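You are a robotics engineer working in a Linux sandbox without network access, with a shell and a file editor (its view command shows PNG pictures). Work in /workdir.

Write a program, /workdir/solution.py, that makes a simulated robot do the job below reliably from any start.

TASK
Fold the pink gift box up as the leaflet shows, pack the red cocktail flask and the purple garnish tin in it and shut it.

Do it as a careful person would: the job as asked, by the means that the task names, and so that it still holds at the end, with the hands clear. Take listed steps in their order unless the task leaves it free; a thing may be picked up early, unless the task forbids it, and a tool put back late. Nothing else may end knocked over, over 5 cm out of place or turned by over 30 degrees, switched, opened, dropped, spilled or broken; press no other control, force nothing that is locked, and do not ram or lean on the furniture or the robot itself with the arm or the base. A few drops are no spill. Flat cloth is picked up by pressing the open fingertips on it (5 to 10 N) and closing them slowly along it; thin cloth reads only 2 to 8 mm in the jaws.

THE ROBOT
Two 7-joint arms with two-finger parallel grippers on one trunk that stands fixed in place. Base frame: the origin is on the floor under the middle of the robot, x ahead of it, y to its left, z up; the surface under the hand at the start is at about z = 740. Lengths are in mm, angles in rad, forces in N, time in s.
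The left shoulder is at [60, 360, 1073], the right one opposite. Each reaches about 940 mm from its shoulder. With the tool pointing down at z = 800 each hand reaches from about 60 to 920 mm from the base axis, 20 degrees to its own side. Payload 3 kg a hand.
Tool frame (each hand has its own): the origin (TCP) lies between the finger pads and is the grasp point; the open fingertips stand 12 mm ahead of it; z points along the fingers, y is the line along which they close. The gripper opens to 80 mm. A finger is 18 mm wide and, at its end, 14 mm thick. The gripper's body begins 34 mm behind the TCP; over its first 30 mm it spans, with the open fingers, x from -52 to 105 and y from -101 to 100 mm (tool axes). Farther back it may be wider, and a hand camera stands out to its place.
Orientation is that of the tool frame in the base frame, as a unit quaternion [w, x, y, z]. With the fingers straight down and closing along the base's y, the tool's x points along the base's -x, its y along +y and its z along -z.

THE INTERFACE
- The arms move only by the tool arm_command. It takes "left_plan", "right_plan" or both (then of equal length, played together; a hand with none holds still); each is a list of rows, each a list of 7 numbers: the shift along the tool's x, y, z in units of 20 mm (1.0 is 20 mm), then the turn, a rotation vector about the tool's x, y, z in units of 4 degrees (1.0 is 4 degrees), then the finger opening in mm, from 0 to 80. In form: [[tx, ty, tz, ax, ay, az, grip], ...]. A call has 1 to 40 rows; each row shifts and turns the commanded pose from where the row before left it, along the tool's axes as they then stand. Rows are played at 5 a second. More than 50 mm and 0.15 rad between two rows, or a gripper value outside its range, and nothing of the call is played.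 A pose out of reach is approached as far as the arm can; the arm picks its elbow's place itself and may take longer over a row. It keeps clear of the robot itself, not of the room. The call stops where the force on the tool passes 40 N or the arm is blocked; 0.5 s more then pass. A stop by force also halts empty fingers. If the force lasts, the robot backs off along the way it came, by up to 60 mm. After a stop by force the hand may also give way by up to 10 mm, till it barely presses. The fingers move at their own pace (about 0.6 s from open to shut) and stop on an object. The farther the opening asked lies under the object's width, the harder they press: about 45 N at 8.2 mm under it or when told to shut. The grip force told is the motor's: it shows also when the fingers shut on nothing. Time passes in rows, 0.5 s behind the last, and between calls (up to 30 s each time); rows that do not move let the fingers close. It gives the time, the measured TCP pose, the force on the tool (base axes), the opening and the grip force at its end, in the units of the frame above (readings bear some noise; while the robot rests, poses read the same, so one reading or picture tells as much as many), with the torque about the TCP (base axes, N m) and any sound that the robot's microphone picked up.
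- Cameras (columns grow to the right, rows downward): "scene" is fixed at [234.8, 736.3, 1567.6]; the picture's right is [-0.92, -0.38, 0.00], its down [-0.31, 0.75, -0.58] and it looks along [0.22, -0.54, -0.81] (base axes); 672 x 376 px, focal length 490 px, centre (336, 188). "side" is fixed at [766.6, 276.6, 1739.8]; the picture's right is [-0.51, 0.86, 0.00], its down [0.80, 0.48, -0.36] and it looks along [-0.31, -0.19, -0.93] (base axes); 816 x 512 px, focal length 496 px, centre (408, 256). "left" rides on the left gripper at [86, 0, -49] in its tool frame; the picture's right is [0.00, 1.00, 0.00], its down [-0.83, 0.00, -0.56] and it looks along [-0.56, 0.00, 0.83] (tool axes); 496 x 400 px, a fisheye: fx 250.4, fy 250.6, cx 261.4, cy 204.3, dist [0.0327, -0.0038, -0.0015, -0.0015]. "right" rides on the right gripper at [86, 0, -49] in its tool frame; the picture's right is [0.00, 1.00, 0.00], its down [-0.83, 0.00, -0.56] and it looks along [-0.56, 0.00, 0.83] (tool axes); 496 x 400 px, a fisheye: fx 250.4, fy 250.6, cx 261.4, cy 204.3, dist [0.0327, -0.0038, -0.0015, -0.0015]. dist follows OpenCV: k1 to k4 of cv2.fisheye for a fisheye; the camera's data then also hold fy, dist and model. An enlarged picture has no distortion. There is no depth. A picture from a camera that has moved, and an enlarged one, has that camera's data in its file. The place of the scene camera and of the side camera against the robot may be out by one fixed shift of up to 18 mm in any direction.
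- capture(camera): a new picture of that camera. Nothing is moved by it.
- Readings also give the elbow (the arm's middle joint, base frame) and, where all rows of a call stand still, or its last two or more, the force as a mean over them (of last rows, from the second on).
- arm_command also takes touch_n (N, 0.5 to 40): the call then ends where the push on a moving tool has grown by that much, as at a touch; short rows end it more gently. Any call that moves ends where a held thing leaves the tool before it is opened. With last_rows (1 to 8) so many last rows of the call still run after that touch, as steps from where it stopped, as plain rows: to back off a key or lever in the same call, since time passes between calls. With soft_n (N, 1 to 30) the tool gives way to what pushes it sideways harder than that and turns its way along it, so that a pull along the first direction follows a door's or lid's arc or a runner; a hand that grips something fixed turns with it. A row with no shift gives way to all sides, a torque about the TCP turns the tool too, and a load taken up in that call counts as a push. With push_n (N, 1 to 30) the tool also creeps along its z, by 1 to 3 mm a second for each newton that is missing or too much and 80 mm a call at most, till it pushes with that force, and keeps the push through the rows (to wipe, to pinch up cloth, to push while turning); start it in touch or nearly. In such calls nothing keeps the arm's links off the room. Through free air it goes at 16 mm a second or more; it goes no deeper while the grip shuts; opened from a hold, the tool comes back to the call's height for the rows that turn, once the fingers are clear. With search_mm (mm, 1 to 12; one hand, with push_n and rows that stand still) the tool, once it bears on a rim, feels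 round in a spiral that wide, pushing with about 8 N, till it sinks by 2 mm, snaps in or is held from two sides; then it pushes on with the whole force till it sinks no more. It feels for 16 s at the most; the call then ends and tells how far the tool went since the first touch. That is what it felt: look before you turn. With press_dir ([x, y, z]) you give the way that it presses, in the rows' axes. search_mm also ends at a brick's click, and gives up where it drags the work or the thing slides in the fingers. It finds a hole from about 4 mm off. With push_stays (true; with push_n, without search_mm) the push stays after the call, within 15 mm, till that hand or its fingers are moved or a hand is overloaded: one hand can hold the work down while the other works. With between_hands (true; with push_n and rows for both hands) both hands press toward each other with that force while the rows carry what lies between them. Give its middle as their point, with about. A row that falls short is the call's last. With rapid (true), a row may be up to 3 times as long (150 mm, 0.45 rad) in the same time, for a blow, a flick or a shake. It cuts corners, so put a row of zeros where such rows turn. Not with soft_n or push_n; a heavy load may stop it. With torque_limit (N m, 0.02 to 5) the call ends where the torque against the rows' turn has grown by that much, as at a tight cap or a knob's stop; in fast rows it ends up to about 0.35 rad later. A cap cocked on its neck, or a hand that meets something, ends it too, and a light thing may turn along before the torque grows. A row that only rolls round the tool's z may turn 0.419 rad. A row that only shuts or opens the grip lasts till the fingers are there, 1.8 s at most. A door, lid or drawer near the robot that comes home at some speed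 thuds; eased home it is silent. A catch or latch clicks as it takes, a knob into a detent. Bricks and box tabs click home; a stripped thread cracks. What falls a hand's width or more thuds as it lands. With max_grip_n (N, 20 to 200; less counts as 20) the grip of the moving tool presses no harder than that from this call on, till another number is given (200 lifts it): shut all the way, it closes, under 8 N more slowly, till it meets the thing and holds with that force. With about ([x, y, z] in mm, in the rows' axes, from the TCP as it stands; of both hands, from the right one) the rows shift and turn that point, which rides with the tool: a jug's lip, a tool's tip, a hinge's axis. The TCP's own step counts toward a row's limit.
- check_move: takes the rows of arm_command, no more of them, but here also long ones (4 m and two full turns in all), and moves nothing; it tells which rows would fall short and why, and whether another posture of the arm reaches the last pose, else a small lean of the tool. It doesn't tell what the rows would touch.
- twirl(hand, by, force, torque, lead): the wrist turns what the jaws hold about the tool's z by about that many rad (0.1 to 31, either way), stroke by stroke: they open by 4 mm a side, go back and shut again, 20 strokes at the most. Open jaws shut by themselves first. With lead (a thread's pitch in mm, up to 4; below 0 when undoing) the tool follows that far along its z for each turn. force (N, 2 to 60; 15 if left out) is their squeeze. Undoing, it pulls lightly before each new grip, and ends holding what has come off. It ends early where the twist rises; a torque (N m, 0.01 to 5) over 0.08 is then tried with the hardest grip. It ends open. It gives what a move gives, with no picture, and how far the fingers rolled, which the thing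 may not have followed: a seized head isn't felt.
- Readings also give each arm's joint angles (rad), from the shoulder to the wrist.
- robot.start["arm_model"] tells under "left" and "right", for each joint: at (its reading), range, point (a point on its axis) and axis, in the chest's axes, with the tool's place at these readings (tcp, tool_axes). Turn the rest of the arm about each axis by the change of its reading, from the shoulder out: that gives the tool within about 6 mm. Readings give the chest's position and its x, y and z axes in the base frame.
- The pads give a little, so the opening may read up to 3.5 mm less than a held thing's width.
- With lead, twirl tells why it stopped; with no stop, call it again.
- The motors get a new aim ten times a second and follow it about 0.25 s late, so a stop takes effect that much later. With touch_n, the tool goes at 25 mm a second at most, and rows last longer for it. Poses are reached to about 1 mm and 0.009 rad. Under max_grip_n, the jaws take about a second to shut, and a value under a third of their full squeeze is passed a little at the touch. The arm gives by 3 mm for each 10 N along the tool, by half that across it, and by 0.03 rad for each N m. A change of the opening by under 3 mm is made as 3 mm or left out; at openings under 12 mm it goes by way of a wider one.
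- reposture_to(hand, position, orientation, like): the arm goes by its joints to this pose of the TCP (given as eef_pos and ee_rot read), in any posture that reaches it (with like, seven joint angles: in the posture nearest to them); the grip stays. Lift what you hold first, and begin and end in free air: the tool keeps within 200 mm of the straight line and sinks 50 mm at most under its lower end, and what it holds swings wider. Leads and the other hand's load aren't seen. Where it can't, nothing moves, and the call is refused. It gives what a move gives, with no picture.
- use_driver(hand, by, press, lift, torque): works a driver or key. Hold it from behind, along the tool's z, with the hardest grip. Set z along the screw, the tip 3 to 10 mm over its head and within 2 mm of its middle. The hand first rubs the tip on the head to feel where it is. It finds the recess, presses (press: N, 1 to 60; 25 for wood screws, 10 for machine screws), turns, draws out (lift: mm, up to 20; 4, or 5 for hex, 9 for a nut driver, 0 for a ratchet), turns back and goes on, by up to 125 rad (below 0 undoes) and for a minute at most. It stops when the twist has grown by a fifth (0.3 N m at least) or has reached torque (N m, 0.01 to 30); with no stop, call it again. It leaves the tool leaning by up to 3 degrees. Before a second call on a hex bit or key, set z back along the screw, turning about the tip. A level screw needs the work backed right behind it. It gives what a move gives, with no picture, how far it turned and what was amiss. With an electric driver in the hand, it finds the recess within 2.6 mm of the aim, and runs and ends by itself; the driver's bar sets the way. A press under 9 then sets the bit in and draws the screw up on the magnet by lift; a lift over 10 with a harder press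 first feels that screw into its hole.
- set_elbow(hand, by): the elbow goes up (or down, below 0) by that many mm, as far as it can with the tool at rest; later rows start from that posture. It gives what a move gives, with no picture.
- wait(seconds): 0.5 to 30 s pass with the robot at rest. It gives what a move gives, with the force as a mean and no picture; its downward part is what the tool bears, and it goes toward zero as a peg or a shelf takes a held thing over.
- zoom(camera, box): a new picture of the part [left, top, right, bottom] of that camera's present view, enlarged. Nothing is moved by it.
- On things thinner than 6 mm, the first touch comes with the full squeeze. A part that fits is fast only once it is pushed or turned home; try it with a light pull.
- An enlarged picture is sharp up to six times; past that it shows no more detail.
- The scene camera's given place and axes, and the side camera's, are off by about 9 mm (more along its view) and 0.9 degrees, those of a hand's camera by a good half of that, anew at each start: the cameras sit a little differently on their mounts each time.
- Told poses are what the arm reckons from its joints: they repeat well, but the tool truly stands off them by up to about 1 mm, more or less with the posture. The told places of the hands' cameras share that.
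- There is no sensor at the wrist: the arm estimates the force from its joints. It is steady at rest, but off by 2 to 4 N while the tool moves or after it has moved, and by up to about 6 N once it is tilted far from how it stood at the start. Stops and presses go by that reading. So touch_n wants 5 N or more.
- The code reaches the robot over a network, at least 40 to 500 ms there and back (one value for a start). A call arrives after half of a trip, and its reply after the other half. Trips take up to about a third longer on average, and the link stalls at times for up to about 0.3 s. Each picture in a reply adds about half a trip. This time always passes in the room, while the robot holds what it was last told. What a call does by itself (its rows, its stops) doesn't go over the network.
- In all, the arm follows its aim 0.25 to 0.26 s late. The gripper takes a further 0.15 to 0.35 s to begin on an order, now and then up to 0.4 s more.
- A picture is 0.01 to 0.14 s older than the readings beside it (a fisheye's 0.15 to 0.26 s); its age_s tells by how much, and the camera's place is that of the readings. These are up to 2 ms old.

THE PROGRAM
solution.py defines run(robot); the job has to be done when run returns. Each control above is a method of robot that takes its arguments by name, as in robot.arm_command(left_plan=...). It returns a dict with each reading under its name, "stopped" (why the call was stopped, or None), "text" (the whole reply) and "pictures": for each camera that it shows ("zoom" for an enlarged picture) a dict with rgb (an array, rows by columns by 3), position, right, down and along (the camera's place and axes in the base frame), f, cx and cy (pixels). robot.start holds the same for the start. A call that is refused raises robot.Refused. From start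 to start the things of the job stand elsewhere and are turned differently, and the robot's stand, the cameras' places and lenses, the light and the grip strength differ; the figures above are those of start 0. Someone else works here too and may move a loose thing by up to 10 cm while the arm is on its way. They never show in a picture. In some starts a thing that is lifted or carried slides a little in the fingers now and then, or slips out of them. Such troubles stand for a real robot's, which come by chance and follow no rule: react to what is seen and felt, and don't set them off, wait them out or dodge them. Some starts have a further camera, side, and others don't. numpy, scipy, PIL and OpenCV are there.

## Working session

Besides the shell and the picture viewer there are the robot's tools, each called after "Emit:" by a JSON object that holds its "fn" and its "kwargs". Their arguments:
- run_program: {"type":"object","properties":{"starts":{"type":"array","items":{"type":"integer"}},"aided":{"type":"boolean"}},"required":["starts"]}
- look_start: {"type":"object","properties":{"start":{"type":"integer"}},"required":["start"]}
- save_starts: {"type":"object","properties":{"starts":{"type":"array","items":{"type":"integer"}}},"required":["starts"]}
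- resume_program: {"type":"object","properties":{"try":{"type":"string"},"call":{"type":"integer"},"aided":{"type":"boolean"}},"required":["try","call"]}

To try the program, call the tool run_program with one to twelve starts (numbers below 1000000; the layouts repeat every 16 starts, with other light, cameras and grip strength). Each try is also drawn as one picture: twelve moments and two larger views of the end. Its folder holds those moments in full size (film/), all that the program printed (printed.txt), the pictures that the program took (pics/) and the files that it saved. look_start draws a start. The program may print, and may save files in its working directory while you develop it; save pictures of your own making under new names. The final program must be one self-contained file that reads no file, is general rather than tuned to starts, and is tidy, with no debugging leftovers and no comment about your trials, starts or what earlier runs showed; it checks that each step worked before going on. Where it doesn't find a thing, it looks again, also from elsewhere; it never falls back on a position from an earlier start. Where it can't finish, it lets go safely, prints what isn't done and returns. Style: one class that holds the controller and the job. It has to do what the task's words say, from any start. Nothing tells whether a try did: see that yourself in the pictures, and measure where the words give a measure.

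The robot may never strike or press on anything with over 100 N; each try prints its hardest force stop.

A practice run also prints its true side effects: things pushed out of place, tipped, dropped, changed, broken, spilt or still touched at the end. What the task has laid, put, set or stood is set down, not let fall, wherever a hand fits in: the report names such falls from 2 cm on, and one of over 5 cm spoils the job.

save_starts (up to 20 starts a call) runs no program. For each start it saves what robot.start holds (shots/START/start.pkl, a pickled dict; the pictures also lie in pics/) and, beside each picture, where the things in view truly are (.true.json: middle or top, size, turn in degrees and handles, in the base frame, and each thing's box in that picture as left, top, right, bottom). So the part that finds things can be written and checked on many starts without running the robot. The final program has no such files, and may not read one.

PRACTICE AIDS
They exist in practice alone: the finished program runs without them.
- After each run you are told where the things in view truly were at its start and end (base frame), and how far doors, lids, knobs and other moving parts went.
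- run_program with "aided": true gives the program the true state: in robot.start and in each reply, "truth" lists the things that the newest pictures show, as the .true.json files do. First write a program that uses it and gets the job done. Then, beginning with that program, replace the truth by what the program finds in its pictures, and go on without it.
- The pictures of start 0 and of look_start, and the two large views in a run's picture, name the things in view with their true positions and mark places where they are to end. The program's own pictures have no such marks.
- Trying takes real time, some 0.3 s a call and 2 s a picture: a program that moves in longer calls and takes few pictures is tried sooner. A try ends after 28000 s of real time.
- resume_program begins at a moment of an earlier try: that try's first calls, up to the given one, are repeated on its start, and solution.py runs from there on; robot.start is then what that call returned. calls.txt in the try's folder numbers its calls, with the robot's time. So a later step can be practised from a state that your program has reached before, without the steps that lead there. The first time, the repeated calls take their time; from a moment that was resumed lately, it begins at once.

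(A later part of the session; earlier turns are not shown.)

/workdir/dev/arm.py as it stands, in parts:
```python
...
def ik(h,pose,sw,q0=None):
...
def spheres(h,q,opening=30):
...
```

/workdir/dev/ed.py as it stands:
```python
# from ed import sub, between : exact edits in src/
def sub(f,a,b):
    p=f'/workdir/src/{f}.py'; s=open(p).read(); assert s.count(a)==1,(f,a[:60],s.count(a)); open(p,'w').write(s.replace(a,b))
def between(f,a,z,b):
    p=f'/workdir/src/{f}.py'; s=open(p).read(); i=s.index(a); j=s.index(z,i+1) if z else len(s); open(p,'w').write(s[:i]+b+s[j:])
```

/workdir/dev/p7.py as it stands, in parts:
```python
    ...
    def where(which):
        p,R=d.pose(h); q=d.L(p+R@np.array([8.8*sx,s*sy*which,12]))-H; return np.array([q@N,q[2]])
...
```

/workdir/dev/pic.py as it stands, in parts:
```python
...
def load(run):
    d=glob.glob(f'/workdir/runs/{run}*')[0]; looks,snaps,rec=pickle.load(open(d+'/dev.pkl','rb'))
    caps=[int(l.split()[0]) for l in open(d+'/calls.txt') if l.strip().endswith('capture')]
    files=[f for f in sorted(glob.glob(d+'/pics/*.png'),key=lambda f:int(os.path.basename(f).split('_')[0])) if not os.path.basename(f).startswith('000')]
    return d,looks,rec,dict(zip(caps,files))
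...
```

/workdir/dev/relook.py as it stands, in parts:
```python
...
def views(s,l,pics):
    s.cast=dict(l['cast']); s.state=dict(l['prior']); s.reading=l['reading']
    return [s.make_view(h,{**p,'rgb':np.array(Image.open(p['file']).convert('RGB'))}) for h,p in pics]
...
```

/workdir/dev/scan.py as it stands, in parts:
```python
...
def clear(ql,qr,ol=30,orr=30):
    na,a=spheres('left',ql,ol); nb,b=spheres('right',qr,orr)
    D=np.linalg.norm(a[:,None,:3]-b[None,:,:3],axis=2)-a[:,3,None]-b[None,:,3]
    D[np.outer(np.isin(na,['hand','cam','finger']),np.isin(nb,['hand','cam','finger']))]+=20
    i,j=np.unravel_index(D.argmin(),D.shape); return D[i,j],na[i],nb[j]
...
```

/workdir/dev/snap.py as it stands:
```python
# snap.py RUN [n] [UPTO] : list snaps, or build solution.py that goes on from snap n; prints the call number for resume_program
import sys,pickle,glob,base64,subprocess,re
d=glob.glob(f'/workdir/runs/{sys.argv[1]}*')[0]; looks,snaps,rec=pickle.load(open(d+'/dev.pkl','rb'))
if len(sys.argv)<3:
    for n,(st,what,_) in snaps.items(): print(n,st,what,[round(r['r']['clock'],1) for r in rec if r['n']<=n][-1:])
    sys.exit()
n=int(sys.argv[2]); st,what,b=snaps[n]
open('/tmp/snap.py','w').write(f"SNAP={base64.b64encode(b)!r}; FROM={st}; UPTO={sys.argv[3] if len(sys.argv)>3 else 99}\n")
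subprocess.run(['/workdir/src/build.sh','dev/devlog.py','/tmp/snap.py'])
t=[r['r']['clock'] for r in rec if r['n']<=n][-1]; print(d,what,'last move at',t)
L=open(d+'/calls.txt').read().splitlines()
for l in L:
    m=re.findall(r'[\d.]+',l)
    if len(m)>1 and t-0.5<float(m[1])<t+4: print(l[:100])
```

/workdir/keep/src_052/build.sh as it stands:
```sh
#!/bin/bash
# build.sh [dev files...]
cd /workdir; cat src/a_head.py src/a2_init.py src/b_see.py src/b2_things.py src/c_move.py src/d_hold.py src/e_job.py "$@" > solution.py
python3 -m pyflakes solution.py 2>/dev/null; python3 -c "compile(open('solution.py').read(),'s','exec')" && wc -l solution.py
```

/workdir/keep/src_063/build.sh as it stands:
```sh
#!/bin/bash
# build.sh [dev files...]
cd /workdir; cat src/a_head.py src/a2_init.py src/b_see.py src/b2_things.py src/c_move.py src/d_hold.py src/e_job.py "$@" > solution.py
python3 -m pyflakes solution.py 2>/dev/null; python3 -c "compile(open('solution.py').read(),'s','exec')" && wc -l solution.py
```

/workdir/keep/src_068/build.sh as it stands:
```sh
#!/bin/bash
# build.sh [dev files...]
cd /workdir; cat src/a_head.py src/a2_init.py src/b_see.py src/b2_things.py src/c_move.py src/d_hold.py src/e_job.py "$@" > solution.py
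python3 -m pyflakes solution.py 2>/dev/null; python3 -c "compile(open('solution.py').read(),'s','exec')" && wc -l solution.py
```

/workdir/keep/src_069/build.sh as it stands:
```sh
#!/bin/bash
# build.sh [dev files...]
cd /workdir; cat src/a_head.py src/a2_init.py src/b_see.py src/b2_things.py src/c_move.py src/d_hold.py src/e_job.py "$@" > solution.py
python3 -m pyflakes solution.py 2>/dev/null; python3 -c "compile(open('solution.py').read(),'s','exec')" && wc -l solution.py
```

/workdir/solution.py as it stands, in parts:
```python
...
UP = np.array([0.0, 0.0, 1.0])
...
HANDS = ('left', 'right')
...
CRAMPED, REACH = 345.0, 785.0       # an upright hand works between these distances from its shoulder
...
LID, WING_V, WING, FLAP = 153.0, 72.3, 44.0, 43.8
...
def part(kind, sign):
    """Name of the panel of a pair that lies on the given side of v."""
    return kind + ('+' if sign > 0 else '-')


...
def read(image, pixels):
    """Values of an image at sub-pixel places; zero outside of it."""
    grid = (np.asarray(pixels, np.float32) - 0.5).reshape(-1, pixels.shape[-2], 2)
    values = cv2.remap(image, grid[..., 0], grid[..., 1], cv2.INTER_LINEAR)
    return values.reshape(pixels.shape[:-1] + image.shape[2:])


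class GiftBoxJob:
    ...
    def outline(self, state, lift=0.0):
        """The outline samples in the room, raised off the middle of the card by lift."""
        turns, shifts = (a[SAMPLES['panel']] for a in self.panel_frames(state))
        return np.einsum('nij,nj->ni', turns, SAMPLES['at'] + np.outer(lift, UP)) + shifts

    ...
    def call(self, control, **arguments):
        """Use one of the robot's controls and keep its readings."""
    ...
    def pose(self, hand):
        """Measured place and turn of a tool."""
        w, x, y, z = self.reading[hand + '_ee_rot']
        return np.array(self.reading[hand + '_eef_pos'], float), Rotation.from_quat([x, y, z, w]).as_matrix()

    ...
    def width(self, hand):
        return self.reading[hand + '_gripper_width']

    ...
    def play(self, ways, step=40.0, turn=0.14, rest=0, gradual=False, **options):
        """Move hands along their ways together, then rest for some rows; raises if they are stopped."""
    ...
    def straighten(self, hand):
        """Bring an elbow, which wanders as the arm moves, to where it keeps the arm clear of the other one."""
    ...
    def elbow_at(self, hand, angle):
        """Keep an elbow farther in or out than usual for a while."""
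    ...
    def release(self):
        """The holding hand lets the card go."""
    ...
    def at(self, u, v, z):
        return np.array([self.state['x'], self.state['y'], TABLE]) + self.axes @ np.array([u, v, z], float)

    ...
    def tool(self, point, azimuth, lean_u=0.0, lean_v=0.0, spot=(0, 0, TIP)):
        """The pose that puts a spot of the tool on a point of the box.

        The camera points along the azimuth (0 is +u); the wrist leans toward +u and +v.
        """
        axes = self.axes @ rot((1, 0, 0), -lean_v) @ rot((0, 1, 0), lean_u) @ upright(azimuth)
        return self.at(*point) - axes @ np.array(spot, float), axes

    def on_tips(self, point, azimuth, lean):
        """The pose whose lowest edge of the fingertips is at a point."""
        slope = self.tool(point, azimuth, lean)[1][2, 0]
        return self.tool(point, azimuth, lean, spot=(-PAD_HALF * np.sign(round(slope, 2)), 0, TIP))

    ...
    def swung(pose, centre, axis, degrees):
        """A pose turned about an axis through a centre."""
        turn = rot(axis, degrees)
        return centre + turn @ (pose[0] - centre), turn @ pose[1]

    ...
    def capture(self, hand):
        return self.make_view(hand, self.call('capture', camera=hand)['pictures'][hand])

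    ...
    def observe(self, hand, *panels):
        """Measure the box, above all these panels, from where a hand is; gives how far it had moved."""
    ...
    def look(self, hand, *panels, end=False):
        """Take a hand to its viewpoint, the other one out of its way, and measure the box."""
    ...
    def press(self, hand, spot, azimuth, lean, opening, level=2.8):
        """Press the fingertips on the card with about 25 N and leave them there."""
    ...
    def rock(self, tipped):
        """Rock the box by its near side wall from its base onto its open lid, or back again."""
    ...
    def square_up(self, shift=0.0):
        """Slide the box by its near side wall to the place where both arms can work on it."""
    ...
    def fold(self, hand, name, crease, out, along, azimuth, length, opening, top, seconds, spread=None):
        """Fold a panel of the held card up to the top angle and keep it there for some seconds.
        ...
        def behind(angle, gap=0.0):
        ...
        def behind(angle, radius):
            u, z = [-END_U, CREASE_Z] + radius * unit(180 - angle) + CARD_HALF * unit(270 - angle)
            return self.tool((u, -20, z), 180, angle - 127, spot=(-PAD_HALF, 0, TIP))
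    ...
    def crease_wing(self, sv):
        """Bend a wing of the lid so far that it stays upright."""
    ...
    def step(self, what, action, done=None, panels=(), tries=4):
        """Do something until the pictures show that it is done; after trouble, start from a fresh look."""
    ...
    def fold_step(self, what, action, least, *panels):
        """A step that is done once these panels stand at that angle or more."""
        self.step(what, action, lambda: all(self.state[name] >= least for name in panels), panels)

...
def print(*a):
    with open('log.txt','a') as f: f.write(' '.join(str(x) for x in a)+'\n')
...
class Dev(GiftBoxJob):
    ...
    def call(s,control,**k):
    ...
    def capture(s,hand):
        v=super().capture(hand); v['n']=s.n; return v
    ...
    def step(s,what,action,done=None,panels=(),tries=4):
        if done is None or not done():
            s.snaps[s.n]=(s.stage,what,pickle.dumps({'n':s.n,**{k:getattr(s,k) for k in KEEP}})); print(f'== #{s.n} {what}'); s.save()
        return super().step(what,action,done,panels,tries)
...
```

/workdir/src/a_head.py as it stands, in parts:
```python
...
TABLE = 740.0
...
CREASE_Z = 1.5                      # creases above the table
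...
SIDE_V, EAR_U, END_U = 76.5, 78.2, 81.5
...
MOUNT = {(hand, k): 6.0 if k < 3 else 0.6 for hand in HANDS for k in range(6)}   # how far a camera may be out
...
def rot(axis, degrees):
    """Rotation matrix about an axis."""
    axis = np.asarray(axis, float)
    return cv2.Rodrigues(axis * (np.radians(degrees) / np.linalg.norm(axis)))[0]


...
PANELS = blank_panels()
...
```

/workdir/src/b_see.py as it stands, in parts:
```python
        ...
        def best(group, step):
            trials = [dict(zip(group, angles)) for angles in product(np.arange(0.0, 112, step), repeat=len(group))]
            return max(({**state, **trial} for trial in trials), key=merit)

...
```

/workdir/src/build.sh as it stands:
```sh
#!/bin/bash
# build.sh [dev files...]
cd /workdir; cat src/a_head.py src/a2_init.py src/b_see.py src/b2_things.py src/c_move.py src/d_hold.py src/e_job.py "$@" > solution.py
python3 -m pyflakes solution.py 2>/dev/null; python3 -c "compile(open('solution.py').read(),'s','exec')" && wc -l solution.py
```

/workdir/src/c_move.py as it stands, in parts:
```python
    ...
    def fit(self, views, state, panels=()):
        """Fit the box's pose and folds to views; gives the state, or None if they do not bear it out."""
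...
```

```bash
cd /workdir && cat > /tmp/scan4.py <<'E'
import sys,pickle,glob,numpy as np,itertools
sys.path.insert(0,'/workdir/dev')
from arm import *
np.set_printoptions(precision=2,suppress=True,linewidth=220)
G={}; exec(open('/workdir/solution.py').read().split('# ---------------------------------------------------------------- development')[0],G)
class R: start=pickle.load(open('/workdir/shots/0/start.pkl','rb'))
class J(G['GiftBoxJob']):
    def move(s,h,way,**k): s.W+=list(way)
    def travel(s,h,g,o=80,**k): s.W.append((*g,o))
    def dwell(s,t): pass
    def tip_height(s,h): return 0
s=J(R); UP=G['UP']
def sph(h,q,o):
    n,a=spheres(h,q,o); return np.array(n),a
def cl(A,B):
    (na,a),(nb,b)=A,B
    D=np.linalg.norm(a[:,None,:3]-b[None,:,:3],axis=2)-a[:,3,None]-b[None,:,3]
    hh=np.outer(np.isin(na,['hand','cam','finger']),np.isin(nb,['hand','cam','finger']))
    out=[]
    for E in (np.where(hh,999,D),np.where(hh,D,999)):
        i,j=np.unravel_index(E.argmin(),E.shape); out.append((E[i,j],na[i][:3]+'-'+nb[j][:3]))
    return out
BL=(((-26,26),(-101,101),(-100,-34)),((26,105),(-20,20),(-70,-34)),((-52,0),(-25,25),(-100,-62)),((-9,9),(-20,20),(-34,12)))
def boxclear(pose,pts):
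    p=(pts-pose[0])@pose[1]; best=999
    for b in BL:
        b=np.array(b,float); d=np.maximum(b[:,0]-p,p-b[:,1]); best=min(best,(np.linalg.norm(np.maximum(d,0),axis=1)+np.minimum(d.max(1),0)).min())
    return best
ST=((441,148),(505,159),(551,175),(601,159)); RS={}
for x,y in ST:
    s.state.update({**G['OPEN_BOX'],'flap':0,'wing-':0,'tipped':1,'back':38},x=x,y=y,yaw=91); s.W=[]
    s.fold('right','wing-',(-235,-72.3),(0,-1),(1,0),90,44,24,158,16,34)
    W=[s.W[i] for i in (0,14,20,23,27,31,35,40)]
    for sr in (5,30,60):
        q=None; L=[]
        for w in W:
            q,e=ik('right',w[:2],sr,q); L.append(sph('right',q,w[2] if len(w)>2 else 24))
        RS[x,sr]=L
for (u,v,lean,turn) in [(-195,45,35,0)]+list(itertools.product((-195,-215,-235),(20,45),(35,),(30,60,90))):
    o=f'u{u} v{v} lean{lean} turn{turn}: '
    for wing in (0,92):
        s.state.update({'wing+':wing,'wing-':0}); P=s.swung(s.on_tips((u,v,2.8),180,lean),s.at(u,v,0),UP,turn)
        pts=s.outline(s.state); o+=f' box{boxclear(P,pts[pts[:,2]>748]):.0f}'
    for sr in (5,30,60):
        res=[]
        for x,y in ST:
            s.state.update(x=x,y=y); P=s.swung(s.on_tips((u,v,0),180,lean),s.at(u,v,0),UP,turn)
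            q,e=ik('left',P,15,np.array([.3,.7,.4,2,1.2,.3,.8-np.radians(turn)*0]) if turn==0 else np.array([.3,.7,.4,2,0.3,.3,-2.6])); A=sph('left',q,0)
            c=[cl(A,B) for B in RS[x,sr]]; res.append((min(k[0] for k in c),min(k[1] for k in c),e,q))
        o+=f' | sr{sr} '+','.join(f'{r[0][0]:.0f}' for r in res)
    print(o,'hands',min(r[1] for r in res)[1],round(min(r[1] for r in res)[0]),'e',round(max(r[2] for r in res),1),res[0][3][4:],res[3][3][4:])
E
python3 /tmp/scan4.py
```

```text
u-195 v45 lean35 turn0:  box3 box3 | sr5 -46,-48,-36,-16 | sr30 7,-6,-8,-0 | sr60 27,16,13,16 hands han-han 15 e 0.0 [1.91 0.18 0.46] [1.1  0.29 1.08]
u-195 v20 lean35 turn30:  box-5 box-7 | sr5 37,37,37,37 | sr30 37,37,37,37 | sr60 37,37,37,37 hands cam-cam -13 e 0.0 [ 0.02 -0.57 -3.55] [-0.52 -0.25 -3.27]
u-195 v20 lean35 turn60:  box-2 box-10 | sr5 27,28,31,39 | sr30 41,41,41,41 | sr60 41,41,41,41 hands cam-cam -12 e 0.0 [-2.27  0.42 -0.83] [-2.05  0.2  -1.27]
u-195 v20 lean35 turn90:  box-8 box-8 | sr5 16,20,21,18 | sr30 48,48,46,43 | sr60 48,48,48,48 hands han-cam -7 e 0.0 [-1.77  0.67 -0.74] [-1.7   0.55 -1.07]
u-195 v45 lean35 turn30:  box1 box-1 | sr5 46,47,48,49 | sr30 50,48,46,45 | sr60 50,52,51,47 hands cam-cam 6 e 2.5 [ 0.06 -0.58 -3.54] [-0.35 -0.31 -3.41]
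u-195 v45 lean35 turn60:  box-9 box-9 | sr5 32,34,38,44 | sr30 53,50,46,43 | sr60 53,53,53,47 hands cam-cam 0 e 0.0 [-2.27  0.45 -0.78] [-2.13  0.23 -1.17]
u-195 v45 lean35 turn90:  box-9 box-9 | sr5 29,34,37,35 | sr30 65,58,53,47 | sr60 65,65,62,54 hands cam-cam 11 e 0.0 [-1.77  0.69 -0.69] [-1.73  0.56 -1.01]
u-215 v20 lean35 turn30:  box10 box-10 | sr5 25,25,25,25 | sr30 25,25,25,25 | sr60 25,25,25,25 hands cam-cam -20 e 0.0 [ 0.07 -0.54 -3.56] [-0.47 -0.23 -3.29]
u-215 v20 lean35 turn60:  box6 box-11 | sr5 12,14,18,27 | sr30 27,27,27,27 | sr60 27,27,27,27 hands cam-cam -22 e 0.0 [-2.21  0.41 -0.87] [-1.98  0.21 -1.32]
u-215 v20 lean35 turn90:  box4 box-0 | sr5 4,10,9,8 | sr30 40,39,36,30 | sr60 40,40,40,40 hands han-cam -17 e 0.0 [-1.72  0.68 -0.77] [-1.65  0.56 -1.1 ]
u-215 v45 lean35 turn30:  box17 box-9 | sr5 42,42,42,42 | sr30 42,42,42,42 | sr60 42,42,42,42 hands cam-cam -3 e 0.8 [ 0.11 -0.58 -3.55] [-0.29 -0.29 -3.42]
u-215 v45 lean35 turn60:  box-5 box-9 | sr5 18,21,26,38 | sr30 40,40,40,40 | sr60 40,40,40,40 hands cam-cam -6 e 0.0 [-2.21  0.45 -0.82] [-2.05  0.24 -1.22]
u-215 v45 lean35 turn90:  box3 box-4 | sr5 20,25,25,25 | sr30 50,50,46,43 | sr60 50,50,50,47 hands cam-cam -4 e 0.0 [-1.72  0.7  -0.72] [-1.68  0.58 -1.04]
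u-235 v20 lean35 turn30:  box27 box-10 | sr5 17,17,17,14 | sr30 17,17,17,17 | sr60 17,17,17,17 hands cam-cam -24 e 0.0 [ 0.12 -0.52 -3.57] [-0.42 -0.21 -3.31]
u-235 v20 lean35 turn60:  box19 box-11 | sr5 -2,1,6,15 | sr30 15,15,15,15 | sr60 15,15,15,15 hands cam-cam -26 e 0.0 [-2.14  0.41 -0.91] [-1.9   0.22 -1.37]
u-235 v20 lean35 turn90:  box23 box-0 | sr5 -5,-2,-1,-1 | sr30 25,25,25,17 | sr60 25,25,25,25 hands cam-cam -24 e 0.0 [-1.68  0.69 -0.8 ] [-1.6   0.57 -1.13]
u-235 v45 lean35 turn30:  box34 box-10 | sr5 35,35,35,34 | sr30 35,35,35,35 | sr60 35,35,35,35 hands cam-cam -9 e 0.0 [ 0.16 -0.56 -3.56] [-0.23 -0.27 -3.45]
u-235 v45 lean35 turn60:  box12 box-10 | sr5 6,10,14,28 | sr30 29,29,29,29 | sr60 29,29,29,29 hands cam-cam -16 e 0.0 [-2.15  0.45 -0.86] [-1.98  0.25 -1.27]
u-235 v45 lean35 turn90:  box23 box-4 | sr5 13,13,14,17 | sr30 37,37,37,34 | sr60 37,37,37,37 hands cam-cam -10 e 0.0 [-1.67  0.71 -0.75] [-1.63  0.59 -1.07]
```

```bash
cd /workdir && cat > /tmp/e1.py <<'E'
import sys; sys.path.insert(0,'/workdir/dev')
from ed import sub,between
between('b_see','''        A tipped box lies on its lid and not on its base.''','''    def outline(self''','''        A tipped box lies on its back wall; a pitched one stands on the foot of its front wall.
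        """
        foot, pitch = (-END_U, -state['back']) if state['tipped'] else (END_U, state['pitch'])
        turn, tilt = rot(UP, state['yaw']), rot((0, 1, 0), pitch)
        middle = np.array([state['x'], state['y'], TABLE + CREASE_Z]) + foot * (turn - turn @ tilt)[:, 0]
        frames = {'base': (turn @ tilt, middle)}
        for name, (parent, crease, out, _) in PANELS.items():
            if parent:
                turn, shift = frames[parent]
                fold, crease = rot((out[1], -out[0], 0), state[name]), np.array([*crease, 0.0])
                frames[name] = turn @ fold, shift + turn @ (crease - fold @ crease)
        return tuple(np.array(column) for column in zip(*frames.values()))

''')
sub('a2_init',"*MOUNT, 'tipped']","*MOUNT, 'tipped', 'pitch']")
sub('a_head',"SIDE_V, EAR_U, END_U","COVER = ('back', 'lid', 'flap')     # the panels that come over the box\nSIDE_V, EAR_U, END_U")
sub('c_move','''        spread.update({name: 2.0 for name in PANELS if state[name] > 10})
''','''        spread.update({name: 2.0 for name in PANELS if state[name] > 10})
        spread.update({name: 3.0 for name, cue in (('lid', 'back'), ('pitch', 'pitch')) if state[cue] > 10})
''')
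sub('c_move',"if 'back' in panels and self.state['lid'] < 10:","if 'back' in panels and 20 < self.state['back'] < 70:")
sub('d_hold',"""        angles = np.linspace(0, self.state['back'] - 2, 9) * (-1 if tipped else 1)
""","""        back = self.state['back']       # let go a little past its balance, it settles on the lid without a bounce
        angles = np.linspace(0, -(back + BALANCE) / 2 + 1 - self.tries if tipped else back - 2, 9)
""")
sub('a_head',"POSE = ('x'","BALANCE = 28.0                      # the tilt at which the open lid weighs as much as the rest of the box\nPOSE = ('x'")
sub('dev/../../dev/devlog' if 0 else '../dev/devlog',"s.state.setdefault('tipped',0.0)","s.state.setdefault('tipped',0.0); s.state.setdefault('pitch',0.0)")
sub('../dev/relook',"s.state=dict(l['prior']);","l['prior'].setdefault('pitch',0.0); l['prior'].setdefault('tipped',0.0); s.state=dict(l['prior']);")
E
python3 /tmp/e1.py && src/build.sh && cat > dev/refit3.py <<'E'
# refit3.py RUN... : refit looks of the back stage with the present fit, chained lid estimate
import sys; sys.path.insert(0,'/workdir/dev')
from relook import *
class J(G['GiftBoxJob']):
    def refine(s,*a,**k):
        r=super().refine(*a,**k); s.q=r[2:]; return r
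s=J(R)
for run in sys.argv[1:]:
    lid=0; print(run); chain=None
    for l,pics in load(run):
        t=l['truth']; p=l['prior']
        if not t or p['back']<10 or l['who'] in('pack','deliver','bring_lid_over','tuck_flap','shut_lid') or p['back']>70: continue
        V=views(s,l,pics); p={**p,'lid':lid}; P=l['panels']
        if l['who'] in('crease_wing','crease_flap','raise_back'): P=(*P,'lid')
        if l['who']=='find_box': P=(*P,'lid','flap')
        r=s.fit(V,p,P); w=l['result']
        if r: lid=r['lid']
        f=lambda r:r and f"dx{r['x']-t['x']:5.1f} dy{r['y']-t['y']:5.1f} ba{r['back']:3.0f} li{r['lid']:3.0f} fl{r['flap']:3.0f} w{r['wing+']:3.0f}{r['wing-']:3.0f}"
        print(f" {l['n'][-1][0]} {l['who'][:11]:11} {l['n'][0][1][0]} {'T' if p['tipped'] else ' '} n{s.q[0]:3d} {s.q[1]:.2f}",f(r),'| was',w and f"dy{w['y']-t['y']:5.1f} ba{w['back']:3.0f}",'| true',*[f"{t[k]:.0f}" if k in t else '-' for k in('back','lid','flap')])
E
python3 dev/refit3.py 070_start95 070_start91 2>&1 | cut -c1-130 | awk 'NR<=14 || /070_/{f=0} /070_start91/{g=1} NR<=14 || g'
```

```text
1727 solution.py
070_start95
 345 raise_back  r   n134 0.67 dx  0.2 dy -1.1 ba 21 li 29 fl  0 w  0  0 | was dy -5.2 ba 44 | true 40 - -0
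 349 rock        r   n130 0.70 dx  0.1 dy -2.2 ba 21 li 30 fl  0 w  0  0 | was dy -5.5 ba 44 | true - 5 -0
 350 clamp       r   n 46 0.29 None | was dy -5.6 ba 44 | true - 5 -0
 353 pinch_side  l   n 54 0.82 dx -1.8 dy -1.0 ba 44 li 30 fl  0 w  0  0 | was dy -0.9 ba 43 | true 40 - -0
 358 clamp       r   n 47 0.36 None | was dy -5.5 ba 44 | true 39 - -0
 364 rock        r T n 93 0.54 None | was None | true 38 5 -0
 378 find_box    l T n 77 0.24 None | was None | true - 5 -0
 378 find_box    l T n126 0.41 None | was None | true - 5 -0
 378 find_box    l   n378 0.99 dx -0.5 dy -2.2 ba 40 li  3 fl  0 w -1  0 | was dy -2.4 ba 42 | true - 5 -0
 384 rock        r   n194 0.98 dx -0.0 dy -2.6 ba 40 li  2 fl  0 w -2  0 | was dy -4.1 ba 42 | true - 5 -0
 385 clamp       r   n192 0.97 dx -0.0 dy -2.7 ba 40 li  2 fl  0 w -2  0 | was dy -4.3 ba 42 | true - 5 -0
 389 pinch_side  l   n 93 0.97 dx -0.5 dy -1.1 ba 41 li  0 fl  0 w -2  0 | was dy -1.1 ba 41 | true 38 - -0
 394 clamp       r   n175 0.96 dx -0.1 dy -2.7 ba 40 li  2 fl  0 w -2  0 | was dy -4.1 ba 42 | true 38 - -0
070_start91
 336 raise_back  r   n158 0.79 dx  2.8 dy  2.0 ba 20 li 27 fl  0 w  0  0 | was dy -1.2 ba 43 | true 40 - 0
 346 rock        r   n151 0.77 dx  2.5 dy  1.3 ba 23 li 25 fl  0 w  0  0 | was dy -2.0 ba 44 | true - 4 0
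 347 clamp       r   n 27 0.28 None | was dy -2.7 ba 44 | true - 4 0
 350 pinch_side  l   n 83 0.86 dx -0.3 dy  0.6 ba 41 li 23 fl  0 w  0  0 | was dy  0.7 ba 43 | true 40 - 0
 355 clamp       r   n 76 0.84 dx  2.2 dy  2.7 ba 42 li 22 fl  0 w  0  0 | was dy -2.0 ba 43 | true 40 - 0
 361 rock        r T n190 0.97 dx  2.7 dy 17.1 ba 38 li  3 fl  0 w  0  0 | was dy 16.6 ba 38 | true 38 - 0
 365 hold_lid    r T n132 0.99 dx  1.4 dy 15.7 ba 37 li  2 fl  0 w  0  0 | was dy 20.1 ba 37 | true 38 2 0
 368 press       l T n 67 1.00 dx  2.9 dy 14.7 ba 37 li  2 fl  0 w  0  0 | was None | true 38 2 0
 378 find_box    l T n270 0.99 dx  4.0 dy 24.0 ba 37 li  2 fl  2 w -0  0 | was dy 24.2 ba 37 | true - 2 0
 378 find_box    l   n 67 0.24 None | was None | true - 2 0
 378 find_box    l   n 74 0.32 None | was None | true - 2 0
 381 hold_lid    r T n138 0.99 dx  1.0 dy 15.6 ba 37 li  2 fl  0 w -0  0 | was dy 19.9 ba 37 | true 38 2 0
 385 press       l T n 61 1.00 dx  2.1 dy 14.6 ba 37 li  2 fl  0 w -0  0 | was None | true 38 2 0
 396 find_box    l T n295 1.00 dx  3.9 dy 24.1 ba 37 li  2 fl  6 w -0  0 | was dy 24.7 ba 38 | true - 2 0
 396 find_box    l   n 56 0.19 None | was None | true - 2 0
 396 find_box    l   n 74 0.26 None | was None | true - 2 0
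 399 hold_lid    r T n136 1.00 dx  1.2 dy 15.6 ba 36 li  2 fl  0 w  0  0 | was dy 19.9 ba 38 | true 38 2 0
 403 press       l T n 90 1.00 dx  2.7 dy 14.5 ba 38 li  2 fl  0 w  0  0 | was dy 12.5 ba 38 | true 38 2 0
 408 hold_lid    r T n115 1.00 dx  0.0 dy 11.7 ba 36 li  0 fl  0 w  0  0 | was dy 12.0 ba 36 | true 38 0 0
 422 crease_wing r T n143 1.00 dx  0.7 dy 11.9 ba 36 li  0 fl  0 w 93  1 | was dy 12.4 ba 36 | true 38 0 0
 423 hold_lid    r T n146 0.99 dx  0.4 dy 12.0 ba 36 li  0 fl  0 w 93  1 | was dy 12.4 ba 36 | true 38 0 0
 428 press       l T n 34 1.00 dx  1.2 dy 14.7 ba 36 li  1 fl  0 w 93  1 | was dy 13.5 ba 36 | true 38 0 0
 433 hold_lid    r T n110 1.00 dx  1.3 dy 12.1 ba 36 li -0 fl  0 w 93  1 | was dy 12.0 ba 36 | true 38 0 0
 457 crease_wing r T n130 0.99 dx  0.4 dy 12.0 ba 36 li  0 fl  0 w 93 91 | was dy 12.5 ba 36 | true 38 0 0
 458 hold_lid    r T n129 0.99 dx  0.4 dy 11.8 ba 36 li  0 fl  0 w 93 92 | was dy 12.4 ba 36 | true 38 0 0
 462 press       l T n 68 1.00 dx  1.9 dy 18.6 ba 36 li  0 fl  0 w 93 93 | was dy 18.0 ba 36 | true 38 0 0
 467 hold_lid    r T n 85 1.00 dx  1.2 dy 16.2 ba 36 li  0 fl  0 w 94 92 | was dy 16.3 ba 36 | true 38 0 0
 486 crease_flap r T n122 1.00 dx  0.9 dy 16.4 ba 36 li  0 fl 48 w 93 92 | was dy 17.4 ba 36 | true 38 0 48
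 498 rock        r T n216 1.00 dx  1.4 dy 20.5 ba 37 li  1 fl 48 w 93 92 | was dy 20.6 ba 37 | true - 0 48
 499 clamp       r T n217 1.00 dx  1.6 dy 20.6 ba 38 li  1 fl 48 w 93 92 | was dy 20.7 ba 38 | true - 0 48
 502 pinch_side  l T n 95 0.95 dx  1.1 dy 17.0 ba 38 li -3 fl 48 w 93 94 | was dy 17.1 ba 38 | true 38 - 48
 507 clamp       r T n207 1.00 dx  1.8 dy 15.9 ba 37 li  2 fl 48 w 93 92 | was dy 16.2 ba 37 | true 38 1 -
 516 rock        r   n259 0.98 dx  1.8 dy -0.1 ba 36 li  2 fl 49 w 93 92 | was dy -0.2 ba 38 | true - 2 48
 519 press       l   n 82 0.98 dx  0.8 dy  1.3 ba 37 li  1 fl 49 w 93 92 | was dy  1.3 ba 38 | true - 2 48
 590 clamp       r   n249 0.95 dx  1.7 dy -0.1 ba 37 li  1 fl 49 w 93 92 | was dy -0.2 ba 38 | true - 2 48
 600 pinch_side  l   n 96 0.98 dx  1.3 dy  0.9 ba 36 li  0 fl 49 w 93 94 | was dy  0.9 ba 36 | true 36 2 48
 605 clamp       r   n213 0.96 dx  1.7 dy -0.3 ba 37 li  1 fl 49 w 93 93 | was dy -0.5 ba 38 | true 36 - 48
```

```bash
cd /workdir && cat > /tmp/e2.py <<'E'
import sys; sys.path.insert(0,'/workdir/dev')
from ed import sub,between
sub('b_see',"""                    state = best((name, child), 10)
""","""                    state = max(state, best((name, child), 10), key=merit)
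""")
E
python3 /tmp/e2.py && src/build.sh && sed -i "s/if l\['who'\] in('crease_wing','crease_flap','raise_back'): P=(\*P,'lid')/if 'J' in os.environ and l['who']=='raise_back': P=(*P,'lid')/" dev/refit3.py && (J=1 python3 dev/refit3.py 070_start95 070_start91 070_start87 070_start92 2>&1 | cut -c1-130 | grep -E 'raise_back|070' ; python3 dev/refit3.py 070_start95 070_start91 070_start87 070_start92 068_start32 068_start44 068_start45 068_start39 2>&1 | cut -c1-130 > /tmp/r3.txt; grep -E 'raise_back|_start' /tmp/r3.txt;  echo; awk '/None \|/ && !/find_box/' /tmp/r3.txt; grep find_box /tmp/r3.txt | grep -v 'None |')
```

```text
1727 solution.py
070_start95
 345 raise_back  r   n195 0.98 dx -0.2 dy -2.5 ba 41 li  3 fl  0 w  0  0 | was dy -5.2 ba 44 | true 40 - -0
070_start91
 336 raise_back  r   n206 0.99 dx  1.8 dy  0.2 ba 41 li  3 fl  0 w  0  0 | was dy -1.2 ba 43 | true 40 - 0
070_start87
 352 raise_back  r   n200 0.98 dx  0.9 dy -1.2 ba 40 li -1 fl  0 w  0  0 | was dy -0.4 ba 39 | true 40 - 0
070_start92
 316 raise_back  r   n196 0.98 dx -0.5 dy  1.0 ba 42 li -1 fl  0 w  0  0 | was dy  1.7 ba 41 | true 41 - 0
070_start95
 345 raise_back  r   n197 0.98 dx -0.2 dy -2.7 ba 41 li  3 fl  0 w  0  0 | was dy -5.2 ba 44 | true 40 - -0
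070_start91
 336 raise_back  r   n205 0.99 dx  1.8 dy  0.2 ba 40 li  3 fl  0 w  0  0 | was dy -1.2 ba 43 | true 40 - 0
070_start87
 352 raise_back  r   n200 0.98 dx  0.9 dy -1.4 ba 41 li -1 fl  0 w  0  0 | was dy -0.4 ba 39 | true 40 - 0
070_start92
 316 raise_back  r   n194 0.98 dx -0.5 dy  1.0 ba 42 li -1 fl  0 w  0  0 | was dy  1.7 ba 41 | true 41 - 0
068_start32
 346 raise_back  r   n206 0.97 dx -0.5 dy  0.4 ba 42 li -1 fl  0 w  0  0 | was dy  1.3 ba 40 | true 41 - 0
068_start44
 314 raise_back  r   n203 0.97 dx -0.8 dy -0.3 ba 42 li -1 fl  0 w  0  0 | was dy  0.4 ba 41 | true 41 - 0
068_start45
 337 raise_back  r   n199 0.98 dx  0.8 dy  0.3 ba 41 li -0 fl  0 w  0  0 | was dy  0.4 ba 41 | true 41 - 0
068_start39
 351 raise_back  r   n190 0.95 dx -0.5 dy  0.2 ba 42 li -1 fl  0 w  0  0 | was dy  0.9 ba 41 | true 41 - 0

 364 rock        r T n 39 0.27 None | was None | true 38 5 -0
 400 rock        r T n 39 0.29 None | was None | true 38 4 -0
 436 rock        r T n 39 0.28 None | was None | true 38 4 -0
 473 rock        r T n 34 0.25 None | was None | true 37 4 -0
 368 press       l T n 67 1.00 dx  2.9 dy 14.7 ba 37 li  2 fl  0 w  0  0 | was None | true 38 2 0
 385 press       l T n 61 1.00 dx  2.1 dy 14.6 ba 37 li  2 fl  0 w -0  0 | was None | true 38 2 0
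 485 pinch_side  l   n 36 0.92 dx -1.0 dy -0.4 ba 36 li -0 fl 48 w 92 93 | was None | true 36 - 48
 378 find_box    l   n377 0.99 dx -0.5 dy -2.3 ba 40 li  2 fl  0 w -1  0 | was dy -2.4 ba 42 | true - 5 -0
 414 find_box    l   n384 0.99 dx -0.6 dy -2.2 ba 39 li  2 fl  3 w  1  0 | was dy -2.2 ba 41 | true - 4 -0
 450 find_box    l   n379 0.99 dx -0.1 dy -2.3 ba 39 li  2 fl  3 w  1  0 | was dy -2.4 ba 41 | true - 4 -0
 480 find_box    l   n398 1.00 dx -0.4 dy -2.1 ba 38 li  3 fl -0 w -1  0 | was dy -2.5 ba 41 | true - 4 -0
 378 find_box    l T n270 0.99 dx  4.0 dy 24.0 ba 37 li  2 fl  2 w -0  0 | was dy 24.2 ba 37 | true - 2 0
 396 find_box    l T n295 1.00 dx  3.9 dy 24.1 ba 37 li  2 fl  6 w -0  0 | was dy 24.7 ba 38 | true - 2 0
 394 find_box    l T n231 0.89 dx -0.7 dy 15.7 ba 35 li -0 fl -0 w 93  1 | was dy 15.7 ba 35 | true - -0 0
 540 find_box    l   n226 0.84 dx -0.3 dy  1.3 ba 34 li -1 fl 47 w 91 92 | was dy  1.4 ba 34 | true 34 -1 49
 564 find_box    l   n233 0.83 dx -0.2 dy  1.7 ba 34 li -1 fl 47 w 91 92 | was dy  1.8 ba 34 | true 34 -1 49
 494 find_box    l   n258 0.94 dx -1.3 dy -0.4 ba 36 li -1 fl 47 w 93 92 | was dy -0.4 ba 35 | true 36 -1 48
 501 find_box    l   n231 0.96 dx  0.6 dy  0.5 ba 35 li -0 fl 48 w 93 93 | was dy  0.5 ba 35 | true 35 -1 49
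```

```bash
cd /workdir && cat > /tmp/e3.py <<'E'
import sys; sys.path.insert(0,'/workdir/dev')
from ed import sub,between
between('d_hold',"""        self.travel('right', clear[0])
        self.move('right', clear[1:])""","""        self.state['back'] = 44.0""","""        self.travel('right', clear[0])
        self.move('right', clear[1:])
        try:
            self.move('left', left[::-2] + left[:1], rest=1)
            self.check_pitch(pitches[0])
            self.move('right', right[:1], step=15, rest=1, touch_n=12)
            self.check_pitch(pitches[0])
            self.play({'left': left, 'right': right}, rest=1)
        except RuntimeError:    # out from under the lid first; then the box is set down, if it is still held
            self.move('right', clear[::-1], step=15)
            if self.width('left') > 1.2:
                self.move('left', left[cdist([self.aim['left'][0]], [pose[0] for pose in left]).argmin():])
            raise
        self.dwell(25)
        way = [behind(*pose) for pose in ((78, 85), (65, 120), (55, 155), (45, 200))]
        self.move('right', way + clear[::-1], step=15)
""")
sub('d_hold',"""    def raise_back(self):""",'''    def check_pitch(self, pitch):
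        """Make sure that the box has followed the hand that tips it forward."""
        for hand in HANDS:
            seen = self.fit([self.capture(hand)], {**self.state, 'pitch': pitch})
            print('PITCH', hand, pitch, seen and seen['pitch'])

    def raise_back(self):''')
sub('d_hold',"""        self.release()
        self.square_up()
        self.rock(True)
        self.look('right', end=True)
        self.press('left', (-195, v), 180, 35, opening)
""","""        self.release()
        if not self.state['tipped'] and self.state['back'] < BALANCE + 5:
            self.raise_back()
        self.square_up()
        self.rock(True)
        self.look('right', end=True)
        self.press('left', (-195, v), 180, 35, opening)
        self.state['lid'] = 0.0
""")
between('d_hold',"""        detour = [self.tool((-370""","""        self.release()
        self.look('right', part('wing', 1)""","""        detour = [self.tool((-370, -121, 140), 90)] if sv < 0 else []     # round the left arm
        self.move('right', detour, rest=1)
        with self.elbow_low('right') if sv < 0 else nullcontext():
            self.fold('right', part('wing', sv), (-237, sv * WING_V), (0, sv), (1, 0), 90, WING, 24, 158, 16, 32)
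            self.move('right', detour, rest=1)
""")
sub('a_head',"import contextmanager, suppress","import contextmanager, nullcontext, suppress")
sub('c_move',"""    def travel(self""",'''    @contextmanager
    def elbow_low(self, hand):
        """Keep an elbow out and down for a while, which turns the wrist's motor away from the other arm."""
        with self.elbow_at(hand, 0.8):
            self.straighten(hand)
            self.call('set_elbow', hand=hand, by=LOW_ELBOW - self.reading[hand + '_elbow'][2])
            self.aim[hand], self.elbows[hand] = self.pose(hand), self.reading[hand + '_joint angles'][2]
            yield

    def travel(self''')
sub('a_head',"CRAMPED, REACH","LOW_ELBOW = 1120.0                  # the height of an elbow that is swung far out\nCRAMPED, REACH")
between('e_job',"""        self.fold_step('raise the back wall', self""","""        self.step('press the front wall home'""","""        self.step('raise the back wall', self.raise_back, lambda: self.state['back'] >= 30, COVER)
        for sv in (1, -1, 1):
            name = part('wing', sv)
            self.step('fold in a wing', lambda: self.crease_wing(sv), lambda: self.state[name] >= 85, (*COVER, name))
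        self.step('fold in the flap', self.crease_flap, lambda: self.state['flap'] >= 35, COVER)
        self.step('set the box on its base', lambda: self.rock(False), lambda: not self.state['tipped'], COVER)
        self.step('raise the back wall again', self.raise_back, lambda: self.state['back'] >= 30, COVER)
""")
sub('e_job',"""abs(self.state['back'] - 90) < 9,
                  ('back', 'lid', 'flap'))""","""abs(self.state['back'] - 90) < 9,
                  COVER)""")
sub('d_hold',"self.observe('right', 'back', 'lid', 'flap')","self.observe('right', *COVER)")
E
python3 /tmp/e3.py && cat > dev/seg.py <<'E'
_play=Dev.play
def _p(s,ways,*a,**k):
    if len(ways)==2 and len(ways['left'])==34:
        for i in range(0,34,3): _play(s,{h:w[i:i+3] for h,w in ways.items()},*a,**{**k,'rest':0})
    else: _play(s,ways,*a,**k)
Dev.play=_p
E
python3 dev/snap.py 070_start95 320 4 && cat dev/seg.py >> solution.py
```

```text
1839 solution.py
/workdir/runs/070_start95 raise the back wall last move at 551.2
320 551.2 s arm_command
321 551.4 s check_move
322 554.6 s arm_command
323 554.8 s capture
```

```bash
cd /workdir && sed -i 's/(-237, sv \* WING_V), (0, sv), (1, 0), 90, WING, 24, 158, 16, 32)/(-240, sv * WING_V), (0, sv), (1, 0), 90, WING, 24, 158, 16, 29)/' src/d_hold.py && python3 dev/snap.py 070_start95 320 4 && cat dev/seg.py >> solution.py
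```

```text
1839 solution.py
/workdir/runs/070_start95 raise the back wall last move at 551.2
320 551.2 s arm_command
321 551.4 s check_move
322 554.6 s arm_command
323 554.8 s capture
```

Emit:
{"fn": "resume_program", "kwargs": {"try": "070_start95", "call": 320, "aided": true}}

```text
start 95: the program ran to its end; ended at 920 s after 189 calls; force stops 0; side effects: none; picture: runs/071_start95/film.png
truly, at the start (base frame, mm): pink gift box middle [686.0, 156.0, 741.0], turned 12.0 degrees; red cocktail flask middle [829.0, -237.0, 749.0], turned 148.0 degrees; pink gift box inside top [686.0, 158.0, 743.0], turned 12.0 degrees; purple garnish tin middle [604.0, -243.0, 748.0], turned -164.0 degrees; pink gift box back wall middle [665.0, 263.0, 741.0], turned to -0.0 degrees (shut 90.0, open 0.0); pink gift box left back ear middle [564.0, 241.0, 741.0], turned to 0.0 degrees (shut 90.0, open 0.0); pink gift box lid middle [644.0, 363.0, 741.0], turned to 0.0 degrees (shut 90.0, open 0.0); pink gift box right back ear middle [766.0, 282.0, 741.0], turned to 0.0 degrees (shut 90.0, open 0.0); pink gift box left side middle [585.0, 136.0, 741.0], turned to -0.0 degrees (shut 90.0, open 0.0); pink gift box left lid wing middle [553.0, 348.0, 741.0], turned to 0.0 degrees (shut 90.0, open 0.0); pink gift box right lid wing middle [734.0, 385.0, 741.0], turned to 0.0 degrees (shut 90.0, open 0.0); pink gift box right side middle [788.0, 177.0, 741.0], turned to -0.0 degrees (shut 90.0, open 0.0); pink gift box lid flap middle [625.0, 460.0, 741.0], turned to 0.0 degrees (shut 90.0, open 0.0); pink gift box front wall middle [708.0, 50.0, 741.0], turned to -0.0 degrees (shut 90.0, open 0.0); pink gift box left front ear middle [607.0, 31.0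, 741.0], turned to -0.0 degrees (shut 90.0, open 0.0); leaflet middle [942.0, 326.0, 873.0], turned -87.0 degrees
truly, at the end (base frame, mm): pink gift box middle [609.0, 156.0, 741.0], turned -179.0 degrees; red cocktail flask middle [793.0, -240.0, 749.0], turned 148.0 degrees; pink gift box inside top [609.0, 155.0, 743.0], turned -179.0 degrees; purple garnish tin middle [604.0, -243.0, 748.0], turned -164.0 degrees; pink gift box lid flap middle [612.0, -95.0, 884.0], turned to 47.3 degrees (shut 90.0, open 0.0); pink gift box right lid wing middle [539.0, -22.0, 835.0], turned to 90.0 degrees (shut 90.0, open 0.0); pink gift box lid middle [611.0, -31.0, 817.0], turned to 2.3 degrees (shut 90.0, open 0.0); red oak chip tin middle [595.0, 620.0, 763.0], turned -90.0 degrees; pink gift box left lid wing middle [682.0, -21.0, 835.0], turned to 92.9 degrees (shut 90.0, open 0.0); oak smoker top middle [592.0, 713.0, 759.0], turned -90.0 degrees; pink gift box right back ear middle [562.0, 75.0, 768.0], turned to 85.4 degrees (shut 90.0, open 0.0); pink gift box wall top middle [608.0, 235.0, 795.0], turned to 89.5 degrees (shut 90.0, open 0.0); pink gift box right front ear middle [561.0, 234.0, 768.0], turned to 89.6 degrees (shut 90.0, open 0.0); blue almond dish middle [700.0, 615.0, 754.0], turned -90.0 degrees; pink gift box back wall middle [610.0, 53.0, 757.0], turned to 34.2 degrees (shut 90.0, open 0.0); pink gift box front wall middle [608.0, 238.0, 768.0], turned to 89.5 degrees (shut 90.0, open 0.0)
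truly, parts that move: pink gift box back wall turns from 90 (shut) to 0 (open) degrees: -0 at the start, -2.1 to 88.9 on the way, 34.2 at the end; pink gift box left back ear turns from 90 (shut) to 0 (open) degrees: 0 at the start, 0 to 139.5 on the way, 84.5 at the end; pink gift box lid turns from 90 (shut) to 0 (open) degrees: 0 at the start, -1 to 18.4 on the way, 2.3 at the end; pink gift box right back ear turns from 90 (shut) to 0 (open) degrees: 0 at the start, 0 to 136.2 on the way, 85.4 at the end; pink gift box left side turns from 90 (shut) to 0 (open) degrees: -0 at the start, -0 to 127.1 on the way, 89.1 at the end; pink gift box left lid wing turns from 90 (shut) to 0 (open) degrees: 0 at the start, 0 to 155.3 on the way, 92.9 at the end; pink gift box right lid wing turns from 90 (shut) to 0 (open) degrees: 0 at the start, -0.2 to 150.7 on the way, 90 at the end; pink gift box right side turns from 90 (shut) to 0 (open) degrees: -0 at the start, -0 to 132.6 on the way, 89.7 at the end
```

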